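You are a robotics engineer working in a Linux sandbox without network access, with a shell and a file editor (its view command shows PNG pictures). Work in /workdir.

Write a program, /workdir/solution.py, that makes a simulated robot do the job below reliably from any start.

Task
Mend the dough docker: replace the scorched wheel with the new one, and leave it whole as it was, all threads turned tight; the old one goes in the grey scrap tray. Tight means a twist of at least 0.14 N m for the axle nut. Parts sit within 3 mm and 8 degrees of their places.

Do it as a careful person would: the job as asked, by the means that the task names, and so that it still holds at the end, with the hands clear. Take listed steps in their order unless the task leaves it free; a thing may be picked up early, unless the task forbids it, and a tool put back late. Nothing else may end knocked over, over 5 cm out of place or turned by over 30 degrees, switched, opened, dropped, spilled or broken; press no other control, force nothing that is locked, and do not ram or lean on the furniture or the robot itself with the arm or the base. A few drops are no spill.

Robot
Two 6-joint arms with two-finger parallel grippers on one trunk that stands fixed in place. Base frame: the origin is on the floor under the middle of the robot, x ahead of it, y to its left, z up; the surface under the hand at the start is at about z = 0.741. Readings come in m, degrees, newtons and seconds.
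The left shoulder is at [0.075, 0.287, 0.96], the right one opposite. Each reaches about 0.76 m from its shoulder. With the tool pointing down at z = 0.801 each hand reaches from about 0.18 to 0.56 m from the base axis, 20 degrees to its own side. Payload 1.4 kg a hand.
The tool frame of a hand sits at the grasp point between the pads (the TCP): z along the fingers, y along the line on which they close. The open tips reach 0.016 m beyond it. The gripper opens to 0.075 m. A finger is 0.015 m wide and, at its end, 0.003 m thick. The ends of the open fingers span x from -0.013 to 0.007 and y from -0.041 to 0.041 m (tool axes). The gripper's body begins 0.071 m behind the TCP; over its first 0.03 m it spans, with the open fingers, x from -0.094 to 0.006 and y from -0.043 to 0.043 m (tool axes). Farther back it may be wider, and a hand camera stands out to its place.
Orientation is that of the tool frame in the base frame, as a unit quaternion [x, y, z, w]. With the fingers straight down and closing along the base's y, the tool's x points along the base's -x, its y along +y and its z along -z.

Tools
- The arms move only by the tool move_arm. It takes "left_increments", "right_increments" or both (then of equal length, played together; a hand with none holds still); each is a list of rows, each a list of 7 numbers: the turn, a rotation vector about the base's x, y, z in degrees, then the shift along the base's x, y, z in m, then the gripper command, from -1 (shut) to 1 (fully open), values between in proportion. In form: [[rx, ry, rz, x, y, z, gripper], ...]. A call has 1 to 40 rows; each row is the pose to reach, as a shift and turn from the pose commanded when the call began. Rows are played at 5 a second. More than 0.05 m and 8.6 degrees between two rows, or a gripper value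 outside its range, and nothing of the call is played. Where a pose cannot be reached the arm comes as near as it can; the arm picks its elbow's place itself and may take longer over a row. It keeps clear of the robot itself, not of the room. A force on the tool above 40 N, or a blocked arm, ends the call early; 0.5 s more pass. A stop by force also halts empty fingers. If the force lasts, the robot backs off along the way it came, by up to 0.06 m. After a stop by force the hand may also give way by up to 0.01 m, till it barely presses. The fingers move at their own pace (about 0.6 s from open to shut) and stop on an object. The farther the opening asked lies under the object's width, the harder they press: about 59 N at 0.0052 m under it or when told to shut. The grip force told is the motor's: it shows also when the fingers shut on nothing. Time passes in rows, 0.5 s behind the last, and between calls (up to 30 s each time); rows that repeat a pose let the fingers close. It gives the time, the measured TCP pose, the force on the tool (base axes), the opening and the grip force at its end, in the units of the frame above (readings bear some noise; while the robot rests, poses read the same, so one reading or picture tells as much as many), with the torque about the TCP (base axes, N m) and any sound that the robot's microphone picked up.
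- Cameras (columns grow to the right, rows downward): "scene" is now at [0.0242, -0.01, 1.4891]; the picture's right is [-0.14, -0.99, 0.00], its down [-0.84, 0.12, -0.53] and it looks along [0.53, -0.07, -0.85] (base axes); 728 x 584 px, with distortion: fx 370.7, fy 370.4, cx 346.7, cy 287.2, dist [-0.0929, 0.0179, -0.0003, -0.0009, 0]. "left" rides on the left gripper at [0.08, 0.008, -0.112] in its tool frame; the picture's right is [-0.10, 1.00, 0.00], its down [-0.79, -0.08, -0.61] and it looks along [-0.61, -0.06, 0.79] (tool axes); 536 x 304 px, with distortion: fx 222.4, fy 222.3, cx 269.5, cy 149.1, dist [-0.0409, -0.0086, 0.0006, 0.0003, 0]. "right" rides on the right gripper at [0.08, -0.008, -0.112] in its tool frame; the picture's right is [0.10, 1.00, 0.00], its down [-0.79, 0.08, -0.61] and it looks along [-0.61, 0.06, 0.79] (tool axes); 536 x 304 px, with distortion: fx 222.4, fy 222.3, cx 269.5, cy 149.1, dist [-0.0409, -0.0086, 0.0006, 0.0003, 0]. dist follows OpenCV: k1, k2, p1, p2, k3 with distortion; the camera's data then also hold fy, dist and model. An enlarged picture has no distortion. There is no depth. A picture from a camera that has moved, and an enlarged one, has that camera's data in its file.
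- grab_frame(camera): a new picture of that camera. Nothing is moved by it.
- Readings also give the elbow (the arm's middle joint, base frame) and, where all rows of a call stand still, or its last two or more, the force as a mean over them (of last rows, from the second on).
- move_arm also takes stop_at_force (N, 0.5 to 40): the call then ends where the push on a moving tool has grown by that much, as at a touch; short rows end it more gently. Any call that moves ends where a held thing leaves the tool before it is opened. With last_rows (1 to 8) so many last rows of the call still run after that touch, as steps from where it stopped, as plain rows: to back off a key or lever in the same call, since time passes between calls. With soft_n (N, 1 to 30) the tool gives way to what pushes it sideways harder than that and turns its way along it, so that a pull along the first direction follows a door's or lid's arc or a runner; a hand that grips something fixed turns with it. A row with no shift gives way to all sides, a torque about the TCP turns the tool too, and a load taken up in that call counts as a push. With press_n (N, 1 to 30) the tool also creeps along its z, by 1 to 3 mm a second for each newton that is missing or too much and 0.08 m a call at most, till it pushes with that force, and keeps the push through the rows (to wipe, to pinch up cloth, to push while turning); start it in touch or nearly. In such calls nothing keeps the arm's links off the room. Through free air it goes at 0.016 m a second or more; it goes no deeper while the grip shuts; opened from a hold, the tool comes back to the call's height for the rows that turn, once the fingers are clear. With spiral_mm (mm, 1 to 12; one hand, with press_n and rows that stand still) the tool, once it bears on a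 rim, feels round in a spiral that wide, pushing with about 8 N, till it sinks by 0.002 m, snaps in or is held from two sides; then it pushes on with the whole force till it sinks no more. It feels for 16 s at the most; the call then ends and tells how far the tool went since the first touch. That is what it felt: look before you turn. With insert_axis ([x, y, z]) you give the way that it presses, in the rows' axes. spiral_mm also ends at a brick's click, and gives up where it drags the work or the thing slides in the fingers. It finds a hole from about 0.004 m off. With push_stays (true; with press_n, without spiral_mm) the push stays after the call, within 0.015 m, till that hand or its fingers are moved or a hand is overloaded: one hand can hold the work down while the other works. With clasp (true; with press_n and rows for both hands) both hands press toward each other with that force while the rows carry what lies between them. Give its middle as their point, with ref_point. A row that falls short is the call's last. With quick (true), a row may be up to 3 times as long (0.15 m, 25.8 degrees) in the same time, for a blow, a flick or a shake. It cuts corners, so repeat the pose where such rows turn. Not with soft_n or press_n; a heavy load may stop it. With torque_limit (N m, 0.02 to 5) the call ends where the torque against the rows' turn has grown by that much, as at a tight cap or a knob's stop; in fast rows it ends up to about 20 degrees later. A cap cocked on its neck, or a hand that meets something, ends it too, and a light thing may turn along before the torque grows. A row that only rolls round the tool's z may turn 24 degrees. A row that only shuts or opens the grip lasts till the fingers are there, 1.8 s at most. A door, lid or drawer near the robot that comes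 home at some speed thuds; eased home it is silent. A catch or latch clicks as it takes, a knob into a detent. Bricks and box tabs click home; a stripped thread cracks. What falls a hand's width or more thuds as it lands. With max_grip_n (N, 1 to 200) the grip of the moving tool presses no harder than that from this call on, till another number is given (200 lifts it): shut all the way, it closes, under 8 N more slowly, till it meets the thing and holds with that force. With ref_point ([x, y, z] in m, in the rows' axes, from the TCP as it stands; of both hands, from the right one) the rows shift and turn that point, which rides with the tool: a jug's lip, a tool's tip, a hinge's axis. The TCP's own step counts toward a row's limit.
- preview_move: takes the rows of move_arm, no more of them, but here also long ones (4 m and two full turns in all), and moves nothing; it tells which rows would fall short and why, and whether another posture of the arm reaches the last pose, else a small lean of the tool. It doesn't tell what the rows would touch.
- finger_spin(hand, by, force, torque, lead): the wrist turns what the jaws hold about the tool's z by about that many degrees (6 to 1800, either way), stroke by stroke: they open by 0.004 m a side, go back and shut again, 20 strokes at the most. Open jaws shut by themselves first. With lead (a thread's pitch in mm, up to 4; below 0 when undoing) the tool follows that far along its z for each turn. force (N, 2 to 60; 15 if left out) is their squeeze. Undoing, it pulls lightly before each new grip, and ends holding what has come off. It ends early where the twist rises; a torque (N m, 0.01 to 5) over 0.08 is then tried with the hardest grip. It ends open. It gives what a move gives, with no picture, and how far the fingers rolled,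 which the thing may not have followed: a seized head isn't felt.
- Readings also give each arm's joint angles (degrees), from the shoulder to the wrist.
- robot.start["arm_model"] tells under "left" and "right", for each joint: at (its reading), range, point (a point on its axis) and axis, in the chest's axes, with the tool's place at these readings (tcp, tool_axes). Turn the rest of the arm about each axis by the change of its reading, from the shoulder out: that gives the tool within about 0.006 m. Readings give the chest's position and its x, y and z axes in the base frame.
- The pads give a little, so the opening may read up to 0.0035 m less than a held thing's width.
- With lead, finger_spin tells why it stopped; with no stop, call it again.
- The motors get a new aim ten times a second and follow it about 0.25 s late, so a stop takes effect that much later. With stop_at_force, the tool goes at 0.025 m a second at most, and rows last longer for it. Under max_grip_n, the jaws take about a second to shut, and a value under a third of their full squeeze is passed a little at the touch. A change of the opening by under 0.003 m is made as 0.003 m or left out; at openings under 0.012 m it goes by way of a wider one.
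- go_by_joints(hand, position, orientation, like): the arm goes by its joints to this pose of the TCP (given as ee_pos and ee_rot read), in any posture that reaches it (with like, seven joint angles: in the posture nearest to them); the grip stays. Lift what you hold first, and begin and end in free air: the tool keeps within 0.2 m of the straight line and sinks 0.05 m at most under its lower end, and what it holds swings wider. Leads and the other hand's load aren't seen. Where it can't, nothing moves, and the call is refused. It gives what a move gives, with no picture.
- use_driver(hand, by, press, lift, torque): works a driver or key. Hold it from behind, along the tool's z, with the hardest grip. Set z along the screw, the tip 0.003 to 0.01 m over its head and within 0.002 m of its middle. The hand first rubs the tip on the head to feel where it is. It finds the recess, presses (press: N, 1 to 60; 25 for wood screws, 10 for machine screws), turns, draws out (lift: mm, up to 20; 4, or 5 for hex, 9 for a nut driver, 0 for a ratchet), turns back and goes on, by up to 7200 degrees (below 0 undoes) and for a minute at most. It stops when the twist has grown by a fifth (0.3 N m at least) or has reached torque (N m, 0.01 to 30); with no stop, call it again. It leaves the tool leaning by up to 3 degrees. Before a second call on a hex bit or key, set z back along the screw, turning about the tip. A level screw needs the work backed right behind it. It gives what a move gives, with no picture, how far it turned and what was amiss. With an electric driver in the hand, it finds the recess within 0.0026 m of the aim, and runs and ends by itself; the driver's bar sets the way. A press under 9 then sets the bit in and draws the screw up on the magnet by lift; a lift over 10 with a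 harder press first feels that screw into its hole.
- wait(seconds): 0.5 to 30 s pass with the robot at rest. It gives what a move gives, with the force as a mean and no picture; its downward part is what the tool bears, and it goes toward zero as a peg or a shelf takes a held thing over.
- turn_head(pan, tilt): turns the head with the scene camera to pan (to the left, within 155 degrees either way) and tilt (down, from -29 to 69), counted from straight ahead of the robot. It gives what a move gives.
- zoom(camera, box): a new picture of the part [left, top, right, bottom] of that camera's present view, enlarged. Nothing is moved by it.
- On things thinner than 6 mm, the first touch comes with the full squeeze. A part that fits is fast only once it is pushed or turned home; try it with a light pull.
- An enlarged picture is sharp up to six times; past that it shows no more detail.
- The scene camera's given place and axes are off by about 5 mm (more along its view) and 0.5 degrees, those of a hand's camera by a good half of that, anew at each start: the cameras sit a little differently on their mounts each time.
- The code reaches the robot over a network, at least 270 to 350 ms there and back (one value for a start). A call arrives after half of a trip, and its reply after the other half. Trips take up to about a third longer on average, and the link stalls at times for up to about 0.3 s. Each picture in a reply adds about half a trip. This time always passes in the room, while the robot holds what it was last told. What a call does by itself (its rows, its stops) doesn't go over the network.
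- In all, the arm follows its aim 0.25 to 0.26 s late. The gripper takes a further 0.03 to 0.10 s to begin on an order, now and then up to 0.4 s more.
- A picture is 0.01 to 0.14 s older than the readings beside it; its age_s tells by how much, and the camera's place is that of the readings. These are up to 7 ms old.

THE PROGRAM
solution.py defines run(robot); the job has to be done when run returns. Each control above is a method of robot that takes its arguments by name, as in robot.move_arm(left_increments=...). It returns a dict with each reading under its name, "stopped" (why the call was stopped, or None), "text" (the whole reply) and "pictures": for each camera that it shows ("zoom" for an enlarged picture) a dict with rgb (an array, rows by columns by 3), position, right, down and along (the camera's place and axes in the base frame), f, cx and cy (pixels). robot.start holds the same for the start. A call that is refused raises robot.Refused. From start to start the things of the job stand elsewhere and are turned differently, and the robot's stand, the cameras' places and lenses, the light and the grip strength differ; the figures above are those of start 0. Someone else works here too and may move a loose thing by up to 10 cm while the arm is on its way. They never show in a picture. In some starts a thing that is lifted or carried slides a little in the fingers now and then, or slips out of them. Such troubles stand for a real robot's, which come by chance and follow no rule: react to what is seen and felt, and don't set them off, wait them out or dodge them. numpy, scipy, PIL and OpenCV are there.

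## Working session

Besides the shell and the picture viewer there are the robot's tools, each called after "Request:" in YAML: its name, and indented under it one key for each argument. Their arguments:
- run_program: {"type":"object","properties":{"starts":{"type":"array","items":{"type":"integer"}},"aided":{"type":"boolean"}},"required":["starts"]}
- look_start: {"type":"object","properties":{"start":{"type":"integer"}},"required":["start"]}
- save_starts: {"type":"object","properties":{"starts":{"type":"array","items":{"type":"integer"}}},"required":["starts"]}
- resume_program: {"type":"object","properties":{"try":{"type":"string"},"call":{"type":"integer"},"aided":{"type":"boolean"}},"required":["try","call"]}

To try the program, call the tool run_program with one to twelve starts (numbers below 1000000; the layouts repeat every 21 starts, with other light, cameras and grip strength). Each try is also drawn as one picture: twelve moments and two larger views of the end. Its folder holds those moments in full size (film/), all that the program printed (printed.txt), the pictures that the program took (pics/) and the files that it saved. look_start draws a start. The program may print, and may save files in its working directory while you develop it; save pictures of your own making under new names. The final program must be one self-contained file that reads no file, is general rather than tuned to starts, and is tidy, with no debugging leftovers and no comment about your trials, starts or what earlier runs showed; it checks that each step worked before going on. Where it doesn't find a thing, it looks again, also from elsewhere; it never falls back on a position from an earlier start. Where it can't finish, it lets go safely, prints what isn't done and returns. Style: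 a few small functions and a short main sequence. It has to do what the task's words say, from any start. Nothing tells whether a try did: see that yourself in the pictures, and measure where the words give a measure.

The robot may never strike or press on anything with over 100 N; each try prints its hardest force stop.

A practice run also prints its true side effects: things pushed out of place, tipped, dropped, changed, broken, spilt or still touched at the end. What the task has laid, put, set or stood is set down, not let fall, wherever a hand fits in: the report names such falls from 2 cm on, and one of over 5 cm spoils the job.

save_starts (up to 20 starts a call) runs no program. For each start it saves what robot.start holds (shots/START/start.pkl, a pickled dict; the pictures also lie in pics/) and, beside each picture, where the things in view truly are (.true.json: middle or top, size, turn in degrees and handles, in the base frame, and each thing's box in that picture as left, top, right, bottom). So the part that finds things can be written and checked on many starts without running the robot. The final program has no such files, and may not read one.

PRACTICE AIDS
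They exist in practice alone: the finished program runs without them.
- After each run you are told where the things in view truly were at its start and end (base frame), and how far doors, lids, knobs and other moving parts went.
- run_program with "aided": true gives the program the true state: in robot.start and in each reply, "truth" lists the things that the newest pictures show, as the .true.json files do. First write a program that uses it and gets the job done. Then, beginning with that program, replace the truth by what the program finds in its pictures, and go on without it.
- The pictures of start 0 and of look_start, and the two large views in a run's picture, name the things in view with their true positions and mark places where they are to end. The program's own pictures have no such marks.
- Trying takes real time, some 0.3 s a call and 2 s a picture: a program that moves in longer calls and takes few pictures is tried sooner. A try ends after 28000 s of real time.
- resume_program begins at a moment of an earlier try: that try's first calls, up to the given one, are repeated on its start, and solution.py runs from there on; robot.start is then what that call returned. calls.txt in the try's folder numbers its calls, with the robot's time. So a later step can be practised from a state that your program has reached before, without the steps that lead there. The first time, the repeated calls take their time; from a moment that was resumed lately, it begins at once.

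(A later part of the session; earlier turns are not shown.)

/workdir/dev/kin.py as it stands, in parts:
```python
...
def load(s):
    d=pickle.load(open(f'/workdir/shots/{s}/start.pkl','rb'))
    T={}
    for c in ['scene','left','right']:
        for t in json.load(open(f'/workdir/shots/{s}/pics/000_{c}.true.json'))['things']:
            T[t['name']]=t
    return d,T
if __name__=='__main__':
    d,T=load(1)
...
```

```bash
cd /workdir; grep -v "joints allow" runs/004_start1/printed.txt | tail -n +2 | cut -c1-170 | head -95; ls runs/004_start1/pics/*.png
```

```text
 r t=2.5 p [ 0.2501 -0.2504  0.9607] cmd-p mm [-0.1  0.4 -0.7] rot [0.4 0.1 0.1] F [1.9 0.4 1.1] M [-0.05  0.03 -0.07] w 0.075 0.0 
 r t=4.5 p [ 0.3567 -0.1724  0.9581] cmd-p mm [3.3 2.4 1.9] rot [ 0.3 -0.4  0.3] F [-0.3 -0.2 -0.3] M [-0.06  0.02  0.02] w 0.075 0.0 
 l t=8.0 p [0.4657 0.0514 0.984 ] cmd-p mm [ 0.  -1.8 -0.1] rot [-0.1 -0.4 -0.2] F [-3.   1.9 -1.9] M [-0.01  0.05 -0.02] w 0.075 0.0 
  settle l t=9.0 p [0.4664 0.0483 0.9848] cmd-p mm [-0.7 -0.4 -0.9] rot [ 0.  -0.3 -0. ] F [ 1.7 -0.2  0.7] M [ 0.04  0.02 -0.05] w 0.075 0.0 
        err [-0.7  1.3 -0.9] [0.1 0.1 0.2]
  settle l t=10.1 p [0.4657 0.0489 0.9809] cmd-p mm [-0.7  0.3  2.1] rot [-0.  -0.4  0.1] F [ 4.8 -2.5  1.8] M [ 0.02  0.08 -0.05] w 0.075 0.2 
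        err [0.  0.7 3. ] [-0.  -0.1  0.2]
  settle l t=11.2 p [0.4652 0.0498 0.98  ] cmd-p mm [-0.2  0.1  6.1] rot [-0.2 -0.7  0.3] F [ 0.2 -0.3 -0.9] M [-0.04 -0.05  0.02] w 0.075 0.0 
        err [ 0.5 -0.2  3.9] [-0.2 -0.3  0.1]
  settle l t=12.2 p [0.4654 0.0501 0.9861] cmd-p mm [ 0.1 -0.3  3.9] rot [-0.3 -0.4  0.2] F [ 2.4 -1.2  1. ] M [-0.02  0.    0.01] w 0.075 0.0 
        err [ 0.3 -0.5 -2.2] [-0.1  0.3 -0. ]
 l t=15.6 p [0.4861 0.0385 0.9411] cmd-p mm [ 0.9 -2.  -0.5] rot [-0.1 -0.1 -0.2] F [-3.4  1.6 -0.4] M [0.07 0.02 0.03] w 0.075 0.1 
  settle l t=16.6 p [0.4888 0.0349 0.941 ] cmd-p mm [-0.9 -0.4 -0.8] rot [-0.   0.1  0.1] F [-4.7  3.3 -1.8] M [ 0.   -0.01  0.03] w 0.075 0.0 
        err [-1.8  1.6 -0.4] [0.  0.3 0.3]
  settle l t=17.6 p [0.4868 0.0356 0.9394] cmd-p mm [-0.8  0.5  0.4] rot [-0.2  0.1  0.1] F [ 3.9 -1.   1.3] M [ 0.04  0.04 -0.02] w 0.075 0.1 
        err [0.2 0.9 1.2] [-0.2 -0.1 -0. ]
  settle l t=18.8 p [0.4872 0.0368 0.9386] cmd-p mm [-1.   0.2  2.5] rot [-0.1 -0.2  0. ] F [ 5.6 -3.7  1.7] M [ 0.07 -0.03  0.01] w 0.075 0.0 
        err [-0.2 -0.3  2. ] [ 0.1 -0.3 -0. ]
  settle l t=19.8 p [0.486  0.0359 0.9387] cmd-p mm [0.  0.8 4.4] rot [-0.3 -0.4  0. ] F [ 1.4 -0.8 -1. ] M [-0.03  0.04 -0.02] w 0.075 0.1 
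        err [1.  0.6 1.9] [-0.1 -0.2  0. ]
 l t=22.7 p [0.504  0.0272 0.9522] cmd-p mm [ 0.  -0.4 -1.8] rot [ 0.3  0.4 -0. ] F [-5.7  3.2 -2.6] M [-0.01 -0.07  0.  ] w 0.075 0.0 
  settle l t=23.8 p [0.504  0.0255 0.9465] cmd-p mm [ 0.   0.1 -2.3] rot [ 0.1  0.2 -0. ] F [-1.9  1.5 -0.6] M [-0.03 -0.02 -0.01] w 0.075 0.1 
        err [ 0.   0.5 -0.5] [-0.1 -0.2  0. ]
  settle l t=24.8 p [0.5041 0.0261 0.9436] cmd-p mm [-0.1  0.   0.1] rot [ 0.1 -0.2  0. ] F [ 0.5 -0.8  0.6] M [-0.01 -0.02  0.02] w 0.075 0.1 
        err [-0.1 -0.1  2.4] [-0.1 -0.5  0.1]
  settle l t=25.8 p [0.5035 0.0252 0.9426] cmd-p mm [0.4 0.8 3.5] rot [-0.1 -0.5  0.2] F [ 0.6 -0.5  0.4] M [-0.04  0.    0.03] w 0.075 0.0 
        err [0.5 0.8 3.4] [-0.2 -0.2  0.1]
  settle l t=26.8 p [0.5037 0.0267 0.9447] cmd-p mm [0.7 0.1 4.8] rot [-0.4 -0.8  0.2] F [-1.1 -0.1 -0.1] M [ 0.   -0.02  0.02] w 0.075 0.1 
        err [ 0.3 -0.7  1.3] [-0.3 -0.4  0. ]
 l t=29.6 p [0.5042 0.0256 0.9524] cmd-p mm [ 0.5  0.5 -1.6] rot [-0.1  0.4 -0.1] F [-5.4  3.6 -2.3] M [-0.03 -0.05  0.06] w 0.075 0.0 
  settle l t=30.7 p [0.5038 0.0261 0.9447] cmd-p mm [ 0.7  0.4 -0.3] rot [-0.4 -0.1  0.2] F [ 4.6 -3.3  2.3] M [0.06 0.07 0.02] w 0.075 0.0 
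        err [ 0.2 -0.1  1.3] [-0.3 -0.4  0.2]
  settle l t=32.0 p [0.5034 0.0263 0.9423] cmd-p mm [1.3 0.1 3.4] rot [-0.4 -0.4  0. ] F [ 7.5 -2.5  1.5] M [ 0.03 -0.01 -0.01] w 0.075 0.0 
        err [ 0.6 -0.3  3.7] [ 0.  -0.3 -0.1]
  settle l t=33.0 p [0.5042 0.0244 0.9479] cmd-p mm [1.1 1.7 1.5] rot [-0.2 -0.   0.1] F [ 4.4 -1.7  0.9] M [-0.04  0.07  0.  ] w 0.075 0.1 
        err [-0.2  1.6 -1.9] [0.2 0.4 0. ]
  settle l t=34.0 p [0.5045 0.0266 0.9479] cmd-p mm [ 0.6  1.1 -0.4] rot [-0.1 -0.1 -0.1] F [-3.5  1.3 -0.3] M [0.01 0.04 0.01] w 0.075 0.1 
        err [-0.5 -0.6 -1.9] [ 0.1 -0.1 -0.2]
 l t=38.2 p [0.5053 0.0279 0.9468] cmd-p mm [-0.7 -0.8 -1.2] rot [0.5 0.1 0.4] F [-5.6  5.  -2.2] M [-0.02 -0.05 -0.05] w 0.075 0.0 
  settle l t=39.2 p [0.5038 0.0253 0.9466] cmd-p mm [-0.5 -0.1 -1.8] rot [0.7 0.2 0.4] F [-2.3  1.2  0. ] M [ 0.    0.   -0.04] w 0.075 0.0 
        err [ 0.2  0.7 -0.6] [0.2 0.  0.1]
  settle l t=40.2 p [0.5037 0.0257 0.9469] cmd-p mm [-0.2  0.2 -2.7] rot [0.4 0.1 0.1] F [ 4.  -2.9  1.6] M [-0.02  0.06  0.04] w 0.075 0.0 
        err [ 0.3  0.3 -0.9] [-0.3 -0.  -0.3]
  settle l t=41.3 p [0.5042 0.0266 0.9416] cmd-p mm [-0.4 -0.4  1.7] rot [-0.1 -0.2 -0. ] F [ 1.  -1.  -0.1] M [ 0.03 -0.02  0.02] w 0.075 0.1 
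        err [-0.2 -0.6  4.4] [-0.4 -0.3 -0.1]
  settle l t=42.3 p [0.5034 0.0265 0.9434] cmd-p mm [ 0.2 -0.9  4.3] rot [-0.4 -0.4 -0.2] F [-1.1  1.4 -0.8] M [ 0.   -0.01  0.  ] w 0.075 0.2 
        err [ 0.6 -0.5  2.6] [-0.3 -0.3 -0.2]
 l t=45.0 p [0.5038 0.0248 0.9462] cmd-p mm [0.4 0.3 4.1] rot [-0.1 -0.2 -0.2] F [ 4.7 -3.8  0.8] M [0.06 0.07 0.05] w 0.075 0.1 
  settle l t=46.1 p [0.5043 0.026  0.9458] cmd-p mm [0.1 0.3 4.3] rot [-0.6 -0.3 -0.1] F [-0.9  0.4 -0.2] M [-0.02  0.    0.04] w 0.075 0.0 
        err [-0.3  0.   0.2] [-0.5 -0.1  0.1]
  settle l t=47.1 p [0.5038 0.026  0.9461] cmd-p mm [0.3 0.3 4.2] rot [-0.7 -0.3 -0. ] F [ 3.8 -2.2  1.3] M [0.04 0.02 0.02] w 0.075 0.1 
        err [ 0.2  0.  -0.1] [-0.1  0.   0.1]
[0.001, 0, 0] l t=48.6 p [0.5048 0.0265 0.9463] cmd-p mm [ 0.3 -0.2  4. ] rot [-0.5 -0.2  0. ] F [-2.8  1.9 -1.3] M [ 0.01 -0.02 -0.01] w 0.075 0.1 
[0.001, 0, 0] l t=49.8 p [0.5056 0.026  0.9489] cmd-p mm [0.5 0.3 1.4] rot [-0.3  0.1  0.1] F [-0.3 -1.2 -1.6] M [ 0.03 -0.04  0.03] w 0.075 0.0 
[0.001, 0, 0] l t=50.8 p [0.5059 0.0264 0.9486] cmd-p mm [ 1.2 -0.1  1.7] rot [-0.3  0.  -0. ] F [-0.9  0.  -0.7] M [-0.02 -0.02  0.02] w 0.075 0.0 
[0.001, 0, 0] l t=51.8 p [0.5073 0.0258 0.9505] cmd-p mm [ 0.8  0.5 -0.2] rot [-0.2  0.2 -0. ] F [-1.8 -0.4 -0.3] M [0.02 0.   0.03] w 0.075 0.0 
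[-0.001, 0, 0] l t=52.9 p [0.5073 0.0258 0.9506] cmd-p mm [-0.2  0.5 -0.3] rot [-0.2  0.2 -0. ] F [-1.1  1.  -0.8] M [ 0.02 -0.01 -0.02] w 0.075 0.0 
[-0.001, 0, 0] l t=53.9 p [0.5068 0.0258 0.9496] cmd-p mm [-0.7  0.5  0.7] rot [-0.2  0.2 -0. ] F [ 0.5 -0.2  0.4] M [ 0.03  0.   -0.01] w 0.075 0.0 
[-0.001, 0, 0] l t=54.9 p [0.506  0.0258 0.9488] cmd-p mm [-0.9  0.5  1.5] rot [-0.2  0.1 -0. ] F [ 0.2 -0.3 -0.2] M [0.04 0.   0.01] w 0.075 0.1 
[-0.001, 0, 0] l t=55.9 p [0.5039 0.0268 0.9457] cmd-p mm [ 0.2 -0.5  4.6] rot [-0.4 -0.3 -0.1] F [ 2.6 -0.7  0.4] M [ 0.06  0.01 -0.03] w 0.075 0.0 
[-0.001, 0, 0] l t=57.0 p [0.5039 0.0268 0.9455] cmd-p mm [-0.8 -0.5  4.8] rot [-0.6 -0.4 -0.1] F [ 2.2 -1.2 -0.4] M [ 0.02  0.02 -0.01] w 0.075 0.1 
[-0.001, 0, 0] l t=58.0 p [0.5026 0.0269 0.9459] cmd-p mm [-0.5 -0.6  4.4] rot [-0.5 -0.4 -0. ] F [ 0.4 -0.5 -0.3] M [ 0.    0.01 -0.01] w 0.075 0.1 
[0, 0, 0.002] l t=59.1 p [0.5018 0.0259 0.9461] cmd-p mm [0.3 0.4 6.2] rot [-0.5 -0.4  0.1] F [ 1.3  0.  -0.3] M [ 0.   -0.04 -0.02] w 0.075 0.0 
[0, 0, 0.002] l t=60.1 p [0.5019 0.0269 0.9474] cmd-p mm [ 0.2 -0.6  6.9] rot [-0.5 -0.4 -0. ] F [ 0.4 -0.4 -1.5] M [ 0.01 -0.03  0.  ] w 0.075 0.1 
[0, 0, 0.002] l t=61.2 p [0.5031 0.0261 0.9524] cmd-p mm [-1.   0.2  3.9] rot [-0.3 -0.3 -0. ] F [0.1 0.2 0. ] M [-0.03 -0.03 -0.02] w 0.075 0.1 
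[0, 0, 0.002] l t=62.2 p [0.5021 0.0265 0.953 ] cmd-p mm [ 0.  -0.2  5.3] rot [-0.3 -0.4 -0. ] F [-0.9  0.3  0. ] M [ 0.01 -0.03 -0.02] w 0.075 0.1 
[0, 0, -0.002] l t=63.2 p [0.5026 0.0263 0.953 ] cmd-p mm [-0.5  0.   3.3] rot [-0.3 -0.3 -0. ] F [ 1.4 -1.1  0.2] M [0.02 0.02 0.  ] w 0.075 0.0 
[0, 0, -0.002] l t=64.3 p [0.5017 0.0272 0.9503] cmd-p mm [ 0.4 -0.9  4. ] rot [-0.5 -0.4 -0. ] F [ 1.  -0.5  0.5] M [0.03 0.02 0.  ] w 0.075 0.1 
[0, 0, -0.002] l t=65.3 p [0.5017 0.027  0.9481] cmd-p mm [ 0.4 -0.7  4.2] rot [-0.5 -0.4 -0. ] F [ 1.3 -0.5  0.6] M [ 0.04  0.06 -0.05] w 0.075 0.1 
[0, 0, -0.002] l t=66.3 p [0.5014 0.0273 0.9457] cmd-p mm [ 0.7 -1.   4.6] rot [-0.5 -0.4 -0. ] F [ 2.1 -1.5  0.4] M [ 0.07 -0.01  0.01] w 0.075 0.1 
[0, 0, -0.002] l t=67.4 p [0.5019 0.0271 0.9456] cmd-p mm [ 0.2 -0.8  2.7] rot [-0.3 -0.4 -0. ] F [ 1.2 -0.3  0.3] M [ 0.    0.01 -0.03] w 0.075 0.0 
[0, 0, -0.002] l t=68.4 p [0.5018 0.027  0.9431] cmd-p mm [ 0.3 -0.7  3.2] rot [-0.3 -0.4 -0. ] F [ 2.1 -0.3  0.8] M [0.01 0.02 0.02] w 0.075 0.1 
[0, 0.002, 0] l t=69.4 p [0.5015 0.0282 0.9427] cmd-p mm [0.6 0.1 3.6] rot [-0.4 -0.4 -0.2] F [ 1.2 -0.2  0.6] M [ 0.05 -0.01  0.  ] w 0.075 0.1 
[0, 0.002, 0] l t=70.5 p [0.5013 0.0295 0.9425] cmd-p mm [0.8 0.8 3.8] rot [-0.4 -0.5 -0.2] F [-2.1  1.2  0.4] M [-0.01  0.03  0.04] w 0.075 0.0 
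[0, 0.002, 0] l t=71.5 p [0.5022 0.0314 0.9417] cmd-p mm [-0.1  0.9  4.6] rot [-0.4 -0.4 -0.2] F [ 1.4  0.1 -0.6] M [-0.01  0.    0.02] w 0.075 0.0 
[0, 0.002, 0] l t=72.6 p [0.5018 0.0333 0.9423] cmd-p mm [0.3 1.  4. ] rot [-0.4 -0.4 -0.3] F [ 2.1 -0.9  0. ] M [ 0.04  0.01 -0.01] w 0.075 0.0 
[0, -0.002, 0] l t=73.6 p [0.5015 0.0329 0.942 ] cmd-p mm [ 0.6 -0.6  4.3] rot [-0.4 -0.4 -0.2] F [1.  0.5 0.3] M [0. 0. 0.] w 0.075 0.0 
[0, -0.002, 0] l t=74.6 p [0.5019 0.0309 0.9442] cmd-p mm [ 0.2 -0.6  2.1] rot [-0.2 -0.2 -0.1] F [-1.7  1.4  0.1] M [ 0.02 -0.01 -0.01] w 0.075 0.0 
[0, -0.002, 0] l t=75.7 p [0.5024 0.0296 0.9456] cmd-p mm [-0.3 -1.3  0.7] rot [-0.1  0.2 -0.1] F [-0.8  2.1 -0.9] M [ 0.02 -0.01  0.02] w 0.075 0.1 
[0, -0.002, 0] l t=76.7 p [0.5034 0.0272 0.9482] cmd-p mm [-1.3 -0.9 -1.9] rot [ 0.1  0.4 -0.1] F [ 2.4 -1.4  1. ] M [ 0.    0.03 -0.06] w 0.075 0.1 
[0, -0.002, 0] l t=77.8 p [0.5021 0.0243 0.9477] cmd-p mm [ 0.   0.  -1.4] rot [0.2 0.2 0.1] F [-1.6  1.4  0.1] M [-0.03 -0.01 -0.02] w 0.075 0.0 
[0, -0.002, 0] l t=78.8 p [0.502  0.022  0.9473] cmd-p mm [ 0.1  0.3 -1. ] rot [0.3 0.2 0.1] F [-1.   1.6 -0.9] M [-0.05 -0.03 -0.06] w 0.075 0.1 
wait l t=82.6 p [0.502  0.0221 0.9475] cmd-p mm [ 0.1  0.2 -1.2] rot [0.3 0.2 0.1] F [-1.2  1.2 -0.9] M [-0.04 -0.02  0.  ] w 0.075 0.0 
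 l t=84.0 p [0.5019 0.0221 0.9474] cmd-p mm [ 0.2  0.2 -1.1] rot [0.2 0.1 0.1] F [-0.9  1.  -0.8] M [ 0.02 -0.01 -0.05] w 0.0 36.0 
runs/004_start1/pics/000_left.png
runs/004_start1/pics/000_right.png
runs/004_start1/pics/000_scene.png
runs/004_start1/pics/009_left.png
runs/004_start1/pics/010_scene.png
runs/004_start1/pics/011_right.png
runs/004_start1/pics/012_zoom.png
runs/004_start1/pics/019_left.png
runs/004_start1/pics/020_zoom.png
runs/004_start1/pics/021_right.png
runs/004_start1/pics/022_zoom.png
runs/004_start1/pics/029_left.png
runs/004_start1/pics/036_left.png
runs/004_start1/pics/043_left.png
runs/004_start1/pics/048_left.png
runs/004_start1/pics/088_left.png
runs/004_start1/pics/089_zoom.png
```

```bash
cd /workdir/dev; cat > mont.py <<'E'
import sys,cv2,numpy as np
def mont(ims,cols,w,out='/tmp/m.png',labels=None):
    ims=[cv2.resize(i,(w,int(i.shape[0]*w/i.shape[1])),interpolation=cv2.INTER_AREA) for i in ims]
    if labels:
        for i,l in zip(ims,labels): cv2.putText(i,str(l),(4,14),0,0.45,(0,255,255),1,cv2.LINE_AA)
    rows=[]
    for k in range(0,len(ims),cols):
        r=ims[k:k+cols];h=max(i.shape[0] for i in r)
        r=[np.pad(i,((0,h-i.shape[0]),(0,0),(0,0))) for i in r]+[np.zeros((h,w,3),np.uint8)]*(cols-len(r))
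        rows.append(np.hstack(r))
    cv2.imwrite(out,np.vstack(rows))
if __name__=='__main__':
    f=sys.argv[3:]
    mont([cv2.imread(x) for x in f],int(sys.argv[1]),int(sys.argv[2]),labels=[x.split('/')[-1][:-4] for x in f])
E
cd ../runs/004_start1/pics; python3 /workdir/dev/mont.py 3 536 009_left.png 019_left.png 029_left.png 036_left.png 043_left.png 088_left.png 011_right.png 021_right.png 020_zoom.png 012_zoom.png 022_zoom.png 010_scene.png
```

```text
(no output)
```

View /tmp/m.png

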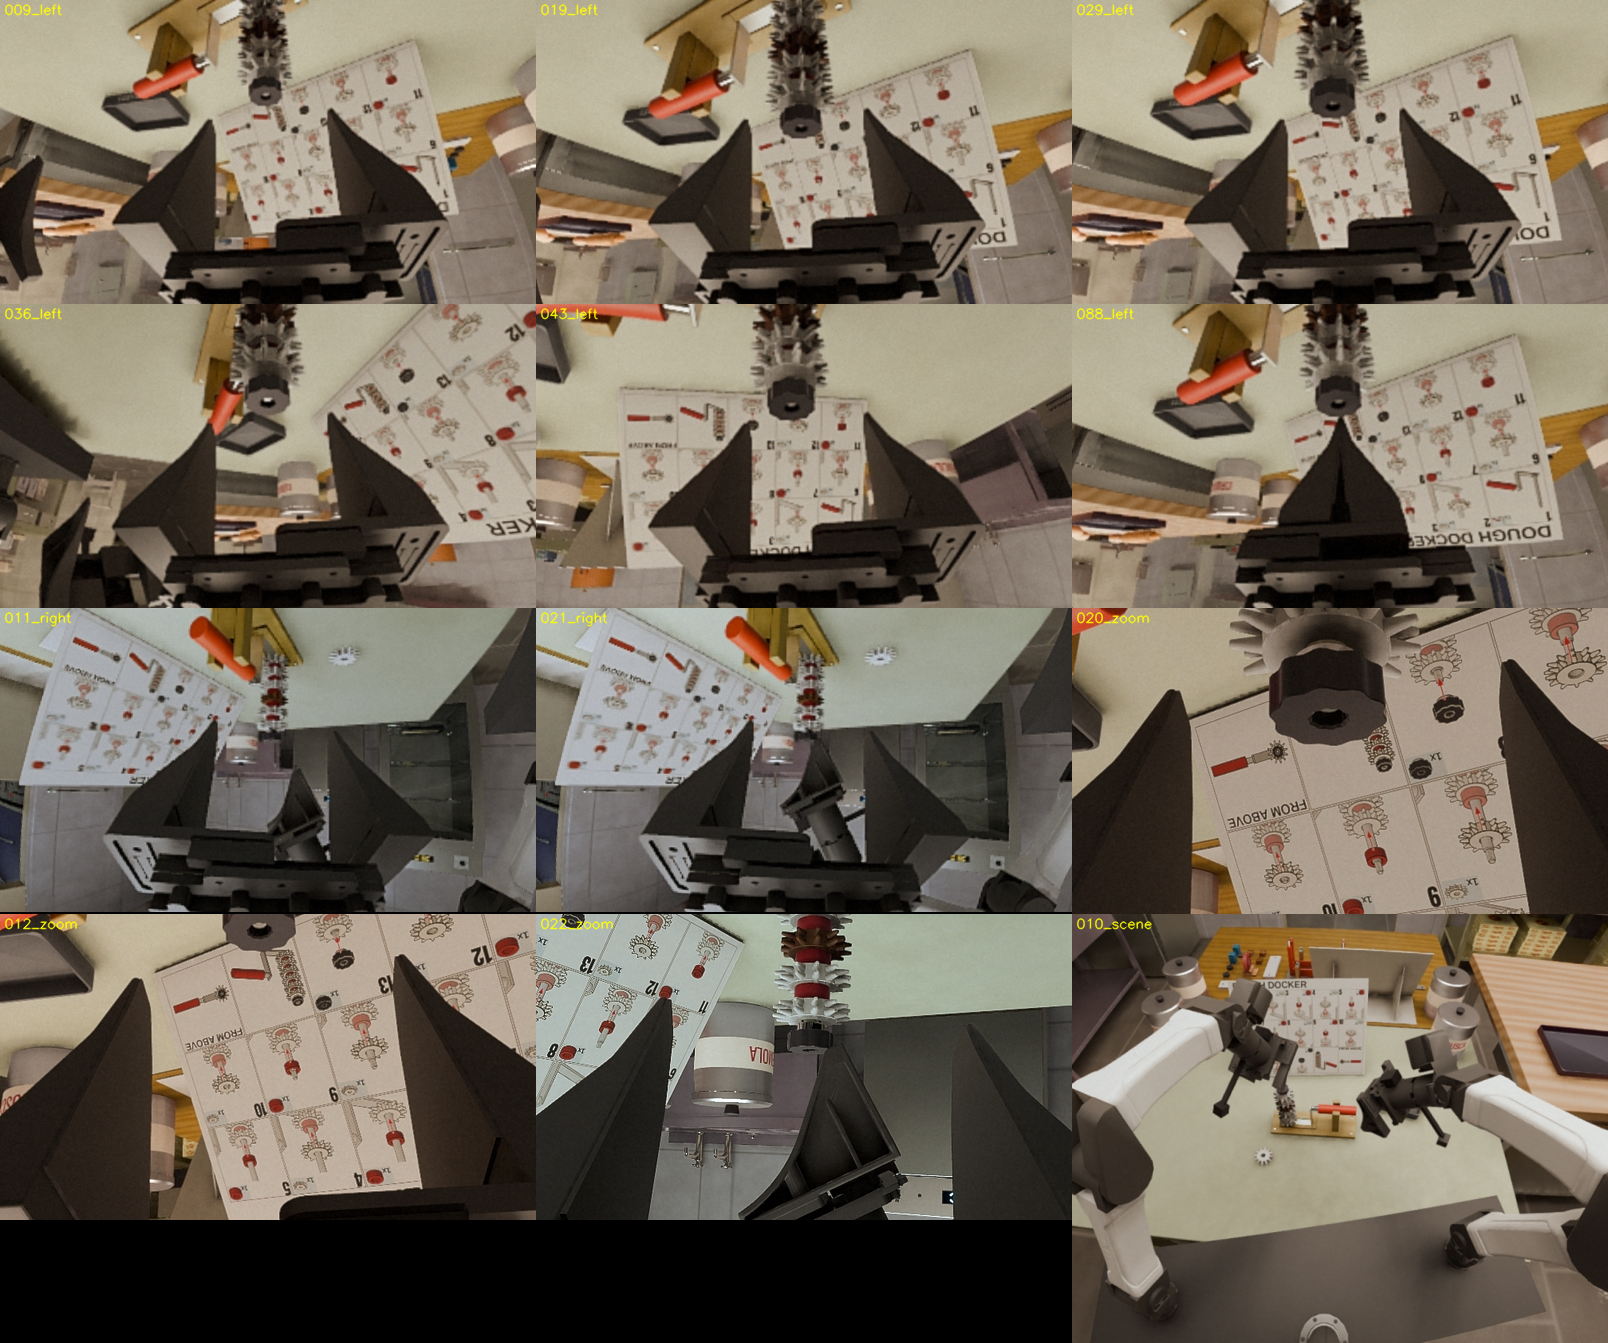

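```bash
cd /workdir/runs/004_start1/pics; python3 /workdir/dev/mont.py 2 728 020_zoom.png 089_zoom.png; for f in 020_zoom 089_zoom 022_zoom; do cat $f.json; echo; python3 -c "import cv2;print(cv2.imread('$f.png').shape)"; done; head -c 600 ../printed.txt; ls ..
```

```text
{"position": [0.3844, 0.109, 0.9941], "right": [0.5954, 0.8021, 0.0472], "down": [0.2839, -0.2649, 0.9215], "along": [0.7516, -0.5353, -0.3854], "f": 614.4, "cx": 266.7, "cy": 164.7, "age_s": 0.114}
(306, 536, 3)
{"position": [0.2791, -0.2853, 0.9829], "right": [-0.8239, 0.5627, -0.0676], "down": [0.0226, 0.1519, 0.9881], "along": [0.5663, 0.8126, -0.1379], "f": 561.3, "cx": 266.6, "cy": 227.7, "age_s": 0.112}
(306, 536, 3)
{"position": [0.2791, -0.2853, 0.9829], "right": [-0.8239, 0.5627, -0.0676], "down": [0.0227, 0.1519, 0.9881], "along": [0.5664, 0.8126, -0.138], "f": 562.9, "cx": 266.6, "cy": 176.6, "age_s": 0.117}
(306, 536, 3)
[{'name': 'spiked wheel', 'centre': [0.504, 0.026, 0.769], 'size': [0.054, 0.054, 0.012], 'yaw': -103.0, 'tilt': 0, 'foot_top_z': [0.763, 0.775]}, {'name': 'spiked wheel', 'centre': [0.504, 0.026, 0.792], 'size': [0.054, 0.054, 0.012], 'yaw': -103.0, 'tilt': 0, 'foot_top_z': [0.786, 0.798]}, {'name': 'spiked wheel', 'centre': [0.504, 0.026, 0.816], 'size': [0.054, 0.054, 0.012], 'yaw': -103.0, 'tilt': 0, 'foot_top_z': [0.81, 0.822]}, {'name': 'new wheel', 'centre': [0.402, 0.107, 0.749], 'size': [0.054, 0.054, 0.012], 'yaw': -163.0, 'tilt': 0, 'foot_top_z': [0.743, 0.755]}, {'name': 'spiked whcalls.txt
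film
film.png
log.pkl
pics
printed.txt
solution.py
```

View /tmp/m.png

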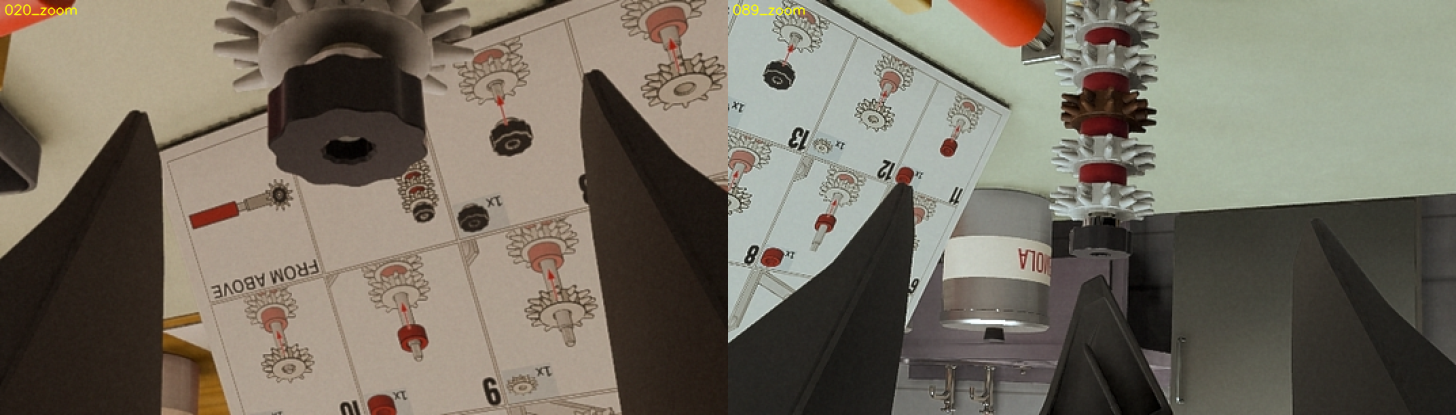

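```bash
cd /workdir/dev; cat > util.py <<'E'
import cv2,json,numpy as np,pickle,glob
def loadpic(f):
    f=f.replace('.png','')
    p=json.load(open(f+'.json'))
    for k in('position','right','down','along','dist'):
        if k in p:p[k]=np.array(p[k],float)
    p['rgb']=cv2.imread(f+'.png')[:,:,::-1].copy();return p
def proj(p,X):
    d=np.asarray(X)-p['position'];z=d@p['along'];x=d@p['right']/z;y=d@p['down']/z
    if 'dist' in p:
        k1,k2,p1,p2,k3=p['dist'];r=x*x+y*y;s=1+k1*r+k2*r*r+k3*r**3
        x,y=x*s+2*p1*x*y+p2*(r+2*x*x),y*s+p1*(r+2*y*y)+2*p2*x*y
    return np.stack([p['f']*x+p['cx'],p.get('fy',p['f'])*y+p['cy']],-1)
def rect(p,c,half,res):
    g=np.arange(-half,half,res);X,Y=np.meshgrid(g,g)
    uv=proj(p,np.stack([c[0]-Y,c[1]-X,c[2]+0*X],-1)).astype(np.float32)
    return cv2.remap(p['rgb'],uv[...,0],uv[...,1],cv2.INTER_CUBIC)
E
python3 -c "
from util import *
a=rect(loadpic('../runs/003_start1/pics/010_zoom'),[0.402,0.107,0.755],0.04,0.0001)
b=rect(loadpic('../runs/003_start1/pics/009_zoom'),[0.504,0.026,0.915],0.04,0.0001)
im=np.hstack([a,b])[:,:,::-1].copy()
for k in range(0,1600,50): cv2.line(im,(k,0),(k,8),(0,255,0));cv2.line(im,(0,k),(8,k),(0,255,0))
cv2.imwrite('/tmp/m.png',im)"
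```

```text
(no output)
```

View /tmp/m.png

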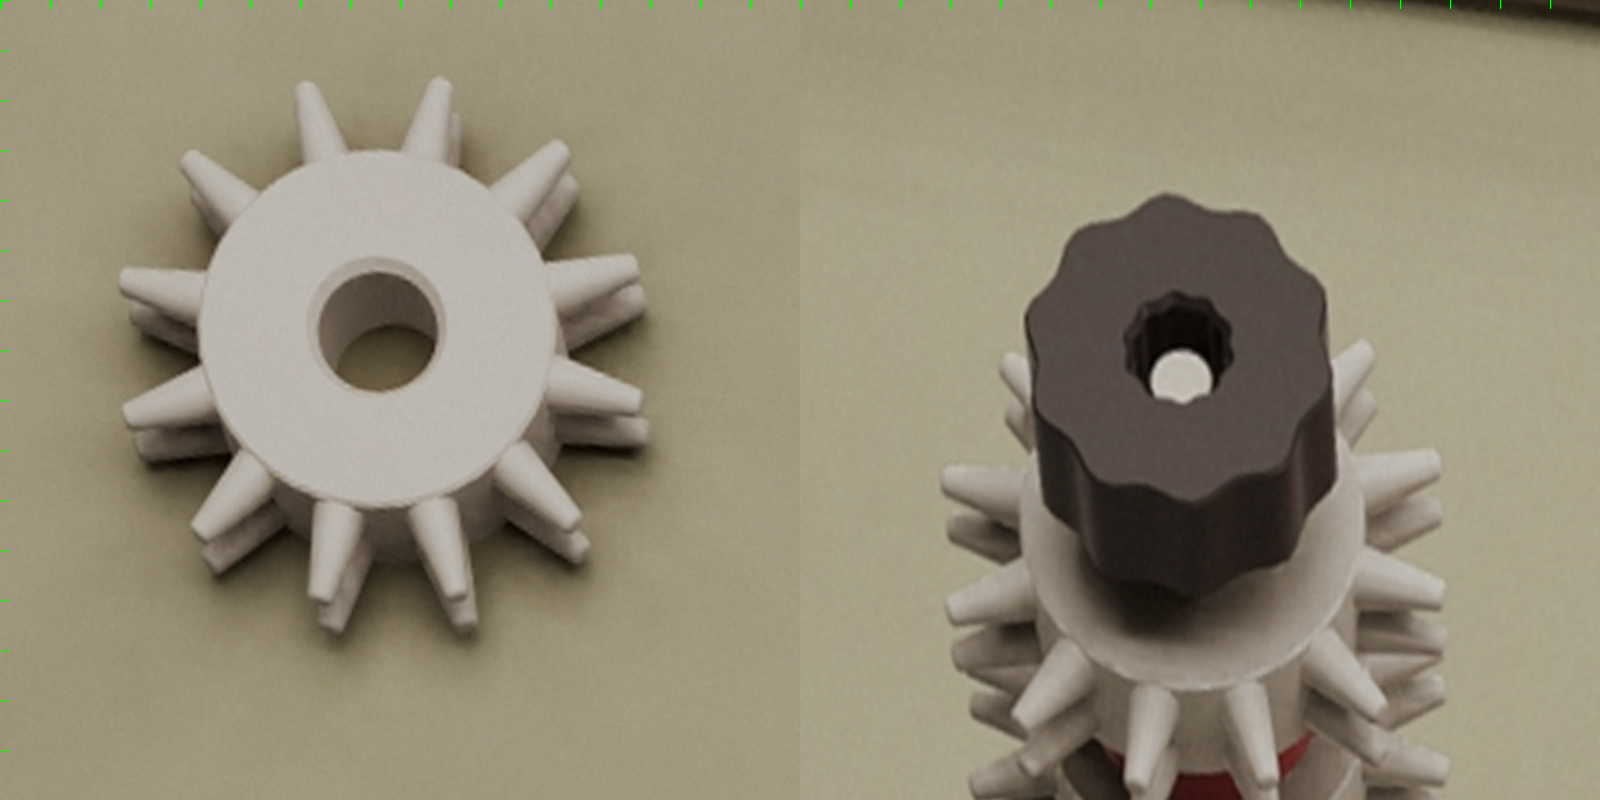

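```bash
cd /workdir/dev; cat > vis0.py <<'E'
import cv2, numpy as np
from scipy.spatial.transform import Rotation as Rot
MM=1e-3
UP=np.array([0,0,1.])
def unit(v): return v/np.linalg.norm(v,axis=-1,keepdims=True)
def rm(v): return Rot.from_rotvec(np.radians(v)).as_matrix()
def rv(R): return np.degrees(Rot.from_matrix(R).as_rotvec())
# shapes in mm about own middle
SHAPES={
 'wheel':dict(solid=[(6,18,-6,6)],rings=[(17.8,5.9),(17.8,-5.9),(7,6),(6,5)],sides=[(18,-6,6)],fold=12,spikes=True),
 'spacer':dict(solid=[(6,12.5,-6,6)],rings=[(12.3,5.9),(12.3,-5.9),(7,6),(6,5)],sides=[(12.5,-6,6)],fold=0),
 'nut':dict(solid=[(4.5,14.5,-3,9),(4.5,8,-9,-3)],rings=[(5.4,9),(8,-9)],lobes=[9,-3],sides=[(15.5,-3,9),(8,-9,-3)],fold=10),
 'axle':dict(solid=[(0,5,-150,-14),(0,4,-14,0)],rings=[(3.1,0),(5,-15)],sides=[(5,-150,-15),(4,-14,-1)],fold=0),
}
SPIKE=dict(z=3.0,r0=18.,r1=26.8,w0=2.6,w1=1.1)
LOBE=[15.1,0.7]
class Part:
    def __init__(s,kind,p,R=None): s.kind=kind;s.p=np.array(p,float);s.R=np.eye(3) if R is None else R
    def moved(s,d=0,dR=np.eye(3),about=None):
        about=s.p if about is None else about
        return Part(s.kind,about+dR@(s.p-about)+d,dR@s.R)
    def inside(s,X):
        sh=SHAPES[s.kind];x,y,z=np.moveaxis((X-s.p)@s.R/MM,-1,0);r=np.hypot(x,y);hit=np.zeros(r.shape,bool)
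        for a,b,lo,hi in sh['solid']: hit|=(r>a+.2)&(r<b-.3)&(z>lo+.2)&(z<hi-.2)
        if sh.get('spikes'):
            a=(np.arctan2(y,x)+np.pi/12)%(np.pi/6)-np.pi/12;u=r*np.cos(a);k=SPIKE
            w=k['w0']+(u-k['r0'])*(k['w1']-k['w0'])/(k['r1']-k['r0'])
            hit|=(u>17)&(u<k['r1']-.2)&(np.hypot(r*np.sin(a),np.abs(z)-k['z'])<w-.25)
        return hit
    def outline(s,eye):
        sh=SHAPES[s.kind];e=(eye-s.p)@s.R/MM;P=[];T=[];G=[]
        def ring(r,z,lobe=0,g=''):
            a=np.linspace(0,2*np.pi,int(r*5),endpoint=False)
            u=np.c_[np.cos(a),np.sin(a),0*a];v=np.c_[-np.sin(a),np.cos(a),0*a]
            rr=r+lobe*np.cos(10*a);P.append(u*rr[:,None]+z*UP);T.append(v*rr[:,None]-u*(10*lobe*np.sin(10*a))[:,None]);G.extend([g]*len(a))
        def cone(a,b,ra,rb,g=''):
            n=max(2,int(np.linalg.norm(b-a)/1.3));t=((np.arange(n)+.5)/n)[:,None];ax=unit(b-a);v=e-a;h=v@ax;v=v-h*ax;d=np.linalg.norm(v)
            c=(ra+h*(rb-ra)/np.linalg.norm(b-a))/d
            if abs(c)>.9:return
            for sg in(-1,1):
                u=c*v/d+sg*np.sqrt(1-c*c)*np.cross(ax,v/d);A=a+ra*u;B=b+rb*u
                P.append(A+t*(B-A));T.append(np.tile(B-A,(n,1)));G.extend([g]*n)
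        for r,z in sh['rings']:ring(r,z,g=f'ring{r},{z}')
        for z in sh.get('lobes',()):ring(LOBE[0],z,LOBE[1],g=f'lobe{z}')
        for r,lo,hi in sh['sides']:cone(lo*UP,hi*UP,r,r,g=f'side{r}')
        if sh.get('spikes'):
            k=SPIKE
            for a in np.arange(12)*np.pi/6:
                u=np.array([np.cos(a),np.sin(a),0])
                for z in(-k['z'],k['z']):
                    cone(u*k['r0']+z*UP,u*k['r1']+z*UP,k['w0'],k['w1'],g='spike')
                    w=np.cross(u,unit(e));m=np.linalg.norm(w)
                    if m>.5:
                        P.append([u*k['r1']+z*UP+k['w1']*unit(np.cross(w,u))*(-1 if u@e>0 else 1)]);T.append([w]);G.append('tip')
        s.G=np.array(G)
        return s.p+np.vstack(P)*MM@s.R.T,unit(np.vstack(T))@s.R.T
def proj(p,X):
    d=np.asarray(X)-p['position'];z=d@p['along'];x=d@p['right']/z;y=d@p['down']/z
    if 'dist' in p:
        k1,k2,p1,p2,k3=p['dist'];r=x*x+y*y;s=1+k1*r+k2*r*r+k3*r**3
        x,y=x*s+2*p1*x*y+p2*(r+2*x*x),y*s+p1*(r+2*y*y)+2*p2*x*y
    return np.stack([p['f']*x+p['cx'],p.get('fy',p['f'])*y+p['cy']],-1)
def visible(pic,parts,others=(),groups=False):
    eye=pic['position'];PT=[q.outline(eye) for q in parts]
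    P=np.vstack([a for a,b in PT]);T=np.vstack([b for a,b in PT]);G=np.concatenate([np.char.add(q.kind+':',q.G) for q in parts])
    uv=proj(pic,P);h,w=pic['rgb'].shape[:2]
    ok=(uv[:,0]>3)&(uv[:,0]<w-4)&(uv[:,1]>3)&(uv[:,1]<h-4)
    P,T,G=P[ok],T[ok],G[ok]
    X=P[:,None]+unit(eye-P)[:,None]*(np.cumsum(np.linspace(.7,1.8,48))*MM)[:,None]
    ok=np.ones(len(P),bool)
    for q in [*parts,*others]:ok[ok]=~q.inside(X[ok]).any(1)
    return (P[ok],T[ok],G[ok]) if groups else (P[ok],T[ok])
def field(pic,sigma):
    key=('field',round(sigma,1))
    if key not in pic:
        im=cv2.GaussianBlur(np.sqrt(pic['rgb'].astype(np.float32)+4),(0,0),key[1])
        gx=cv2.Sobel(im,-1,1,0)/8;gy=cv2.Sobel(im,-1,0,1)/8
        xx,yy,xy=(gx*gx).sum(2),(gy*gy).sum(2),(gx*gy).sum(2)
        pic[key]=np.dstack([xx-yy,2*xy,xx+yy])
    return pic[key]
def normals(pic,P,T):
    uv=proj(pic,P);t=unit(proj(pic,P+1e-4*T)-uv);return uv,np.c_[-t[:,1],t[:,0]]
def sample(f,uv):
    uv=uv.astype(np.float32);return cv2.remap(f,uv[...,0],uv[...,1],cv2.INTER_LINEAR)
def agree(pic,sigma):
    f=field(pic,sigma);return f[...,:2]/(f[...,2:]+(0.12/sigma)**2)
def scale(pic,p): return pic['f']*MM/((p-pic['position'])@pic['along'])
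def score(pic,P,T,sigma):
    uv,n=normals(pic,P,T);a=sample(agree(pic,sigma),uv[None])[0]
    return np.mean(a[:,0]*(n[:,0]**2-n[:,1]**2)+a[:,1]*2*n[:,0]*n[:,1])
def search(pic,parts,reach,depth=(0,),others=(),phases=None):
    """slide the outline over the picture"""
    c=parts[0].p;k=scale(pic,c);step=max(1,k*.6);sigma=max(.8,k*.45)
    A=agree(pic,sigma);best=(-1,None)
    fold=SHAPES[parts[0].kind]['fold']
    if phases is None: phases=np.arange(6)*60/fold if fold else [0]
    n=int(reach/MM*k/step);A=cv2.resize(A,None,fx=1/step,fy=1/step,interpolation=cv2.INTER_AREA)
    A=np.pad(A,((n+2,n+2),(n+2,n+2),(0,0)));view=unit(c-pic['position'])
    for ph in phases:
        dR=rm(parts[0].R[:,2]*ph)
        trial=[q.moved(0,dR,c) for q in parts];P,T=visible(pic,trial,others)
        if len(P)<10:continue
        for dz in depth:
            uv,nn=normals(pic,P+view*dz,T);ij=np.round((uv+.5)/step-.5).astype(int)
            ok=(ij>=0).all(1)&(ij[:,0]<A.shape[1]-2*n-4)&(ij[:,1]<A.shape[0]-2*n-4);ij,nn=ij[ok],nn[ok]
            lo=ij.min(0);sz=ij.max(0)-lo+1;K=np.zeros((sz[1],sz[0],2),np.float32)
            np.add.at(K,(ij[:,1]-lo[1],ij[:,0]-lo[0]),np.c_[nn[:,0]**2-nn[:,1]**2,2*nn[:,0]*nn[:,1]])
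            S=cv2.matchTemplate(A[lo[1]+2:lo[1]+2+sz[1]+2*n,lo[0]+2:lo[0]+2+sz[0]+2*n],K,cv2.TM_CCORR)/len(P)
            _,s,_,(i,j)=cv2.minMaxLoc(S)
            if s>best[0]:
                d=view*dz+((i-n)*pic['right']+(j-n)*pic['down'])*step*MM/scale(pic,c+view*dz)
                best=(s,[q.moved(d) for q in trial])
    return best
def snap(pic,P,T,width,sigma):
    uv,n=normals(pic,P,T);s=np.arange(-width,width+.01,.5)
    f=sample(field(pic,sigma),uv[:,None]+n[:,None]*s[None,:,None])
    g=f[...,0]*(n[:,:1]**2-n[:,1:]**2)+f[...,1]*2*n[:,:1]*n[:,1:]
    g=np.sqrt(np.maximum(g,0));peak=np.zeros_like(g);mid=g[:,1:-1]
    peak[:,1:-1]=np.where((mid>=g[:,:-2])&(mid>g[:,2:]),mid/(mid+.15/sigma),0)*np.exp(-(s[1:-1]/width)**2)
    i=peak.argmax(1).clip(1,len(s)-2);r=np.arange(len(i));a,b,c=g[r,i-1],g[r,i],g[r,i+1]
    off=s[i]+.25*(a-c)/np.minimum(a-2*b+c,-1e-9)*(peak[r,i]>0)
    return uv,n,off,peak[r,i]
def refine(pics,parts,others=(),tilt_sd=5.,pos_sd=(10,10,10),widths=(1.8,1.4,1.0,.8,.6,.5,.5),info=None):
    pics=pics if isinstance(pics,list) else [pics]
    c0=parts[0].p.copy();R0=parts[0].R.copy()
    for wd in widths:
        c=parts[0].p;H=np.diag(np.r_[1/np.array(pos_sd,float)**2,[1/tilt_sd**2]*2,1e-3]);R=parts[0].R
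        b=-H@np.r_[(c-c0)/MM,R.T@rv(R@R0.T)];q=[]
        for pic in pics:
            k=scale(pic,c);P,T=visible(pic,parts,others);sigma=max(.8,k*wd*.3)
            uv,n,off,w=snap(pic,P,T,max(2,wd*k),sigma)
            D=[np.tile(e*MM,(len(P),1)) for e in np.eye(3)]+[np.cross(e,P-c)*np.pi/180 for e in R.T]
            J=np.stack([((proj(pic,P+d*.01)-uv)*n).sum(1)*100 for d in D],1)
            q.append((J,off,w,max(.5,.22*wd*k)))
        x=np.zeros(6)
        for _ in range(4):
            HH=H.copy();bb=b.copy()
            for J,off,w,sd in q:
                ww=w/(1+((off-J@x)/sd)**2)**2/(sd*sd*4);HH+=J.T@(J*ww[:,None]);bb+=J.T@(ww*off)
            x=np.linalg.solve(HH,bb)
        parts=[p.moved(x[:3]*MM,rm(R@x[3:]),c) for p in parts]
    fit=np.mean([np.mean((w>.25)&(np.abs(off-J@x)<max(.8,1.5*sd))) for J,off,w,sd in q])
    if info is not None: info['sd']=np.sqrt(np.diag(np.linalg.inv(HH)))
    return fit,parts
def draw(pic,parts,others=(),z=2):
    im=cv2.resize(pic['rgb'][:,:,::-1],None,fx=z,fy=z,interpolation=cv2.INTER_CUBIC)
    P,T=visible(pic,parts,others)
    for u in (proj(pic,P)+.5)*z-.5: cv2.circle(im,tuple(int(x*16) for x in u),12,(0,255,0),-1,cv2.LINE_AA,4)
    return im
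PITCH=0.0238
def stack(top,n=3,R=np.eye(3)):
    out=[]
    for i in range(n):
        out+= [Part('wheel',top-R[:,2]*PITCH*i,R),Part('spacer',top-R[:,2]*PITCH*(i+.5),R)]
    return out
E
cat > t1.py <<'E'
from vis0 import *
from util import loadpic
from mont import mont
import time
np.set_printoptions(precision=2,suppress=True,linewidth=200)
ims=[]
top=np.array([0.504,0.026,0.888])
for f in ['003_start1/pics/009_zoom','004_start1/pics/089_zoom','004_start1/pics/022_zoom','004_start1/pics/020_zoom']+['004_start1/pics/%s_left'%k for k in('009','019','029','036','043','048','088')]:
    pic=loadpic('../runs/'+f);t=time.time()
    R=rm([0,0,-103]);nut=Part('nut',top+[0,0,0.0178],R)
    s,parts=search(pic,stack(top,3,R),0.03,(-.01,0,.01),phases=[0],others=[])
    nut=nut.moved(parts[0].p-top);info={}
    fit,parts=refine(pic,parts+[nut],info=info)
    fit,parts=refine(pic,parts,info=info)
    print(f,'%.2f %.2f'%(s,fit),(parts[0].p-top)*1e3,rv(parts[0].R@R.T),info['sd'],'%.2f'%(time.time()-t))
    ims.append(draw(pic,parts))
mont(ims[:4],2,900)
E
python3 t1.py
```

```text
Traceback (most recent call last):
  File "/workdir/dev/t1.py", line 11, in <module>
    s,parts=search(pic,stack(top,3,R),0.03,(-.01,0,.01),phases=[0],others=[])
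            ~~~~~~^^^^^^^^^^^^^^^^^^^^^^^^^^^^^^^^^^^^^^^^^^^^^^^^^^^^^^^^^^^
  File "/workdir/dev/vis0.py", line 108, in search
    S=cv2.matchTemplate(A[lo[1]+2:lo[1]+2+sz[1]+2*n,lo[0]+2:lo[0]+2+sz[0]+2*n],K,cv2.TM_CCORR)/len(P)
      ~~~~~~~~~~~~~~~~~^^^^^^^^^^^^^^^^^^^^^^^^^^^^^^^^^^^^^^^^^^^^^^^^^^^^^^^^^^^^^^^^^^^^^^^
cv2.error: OpenCV(4.12.0) /io/opencv/modules/imgproc/src/templmatch.cpp:1168: error: (-215:Assertion failed) (depth == CV_8U || depth == CV_32F) && type == _templ.type() && _img.dims() <= 2 in function 'matchTemplate'
```

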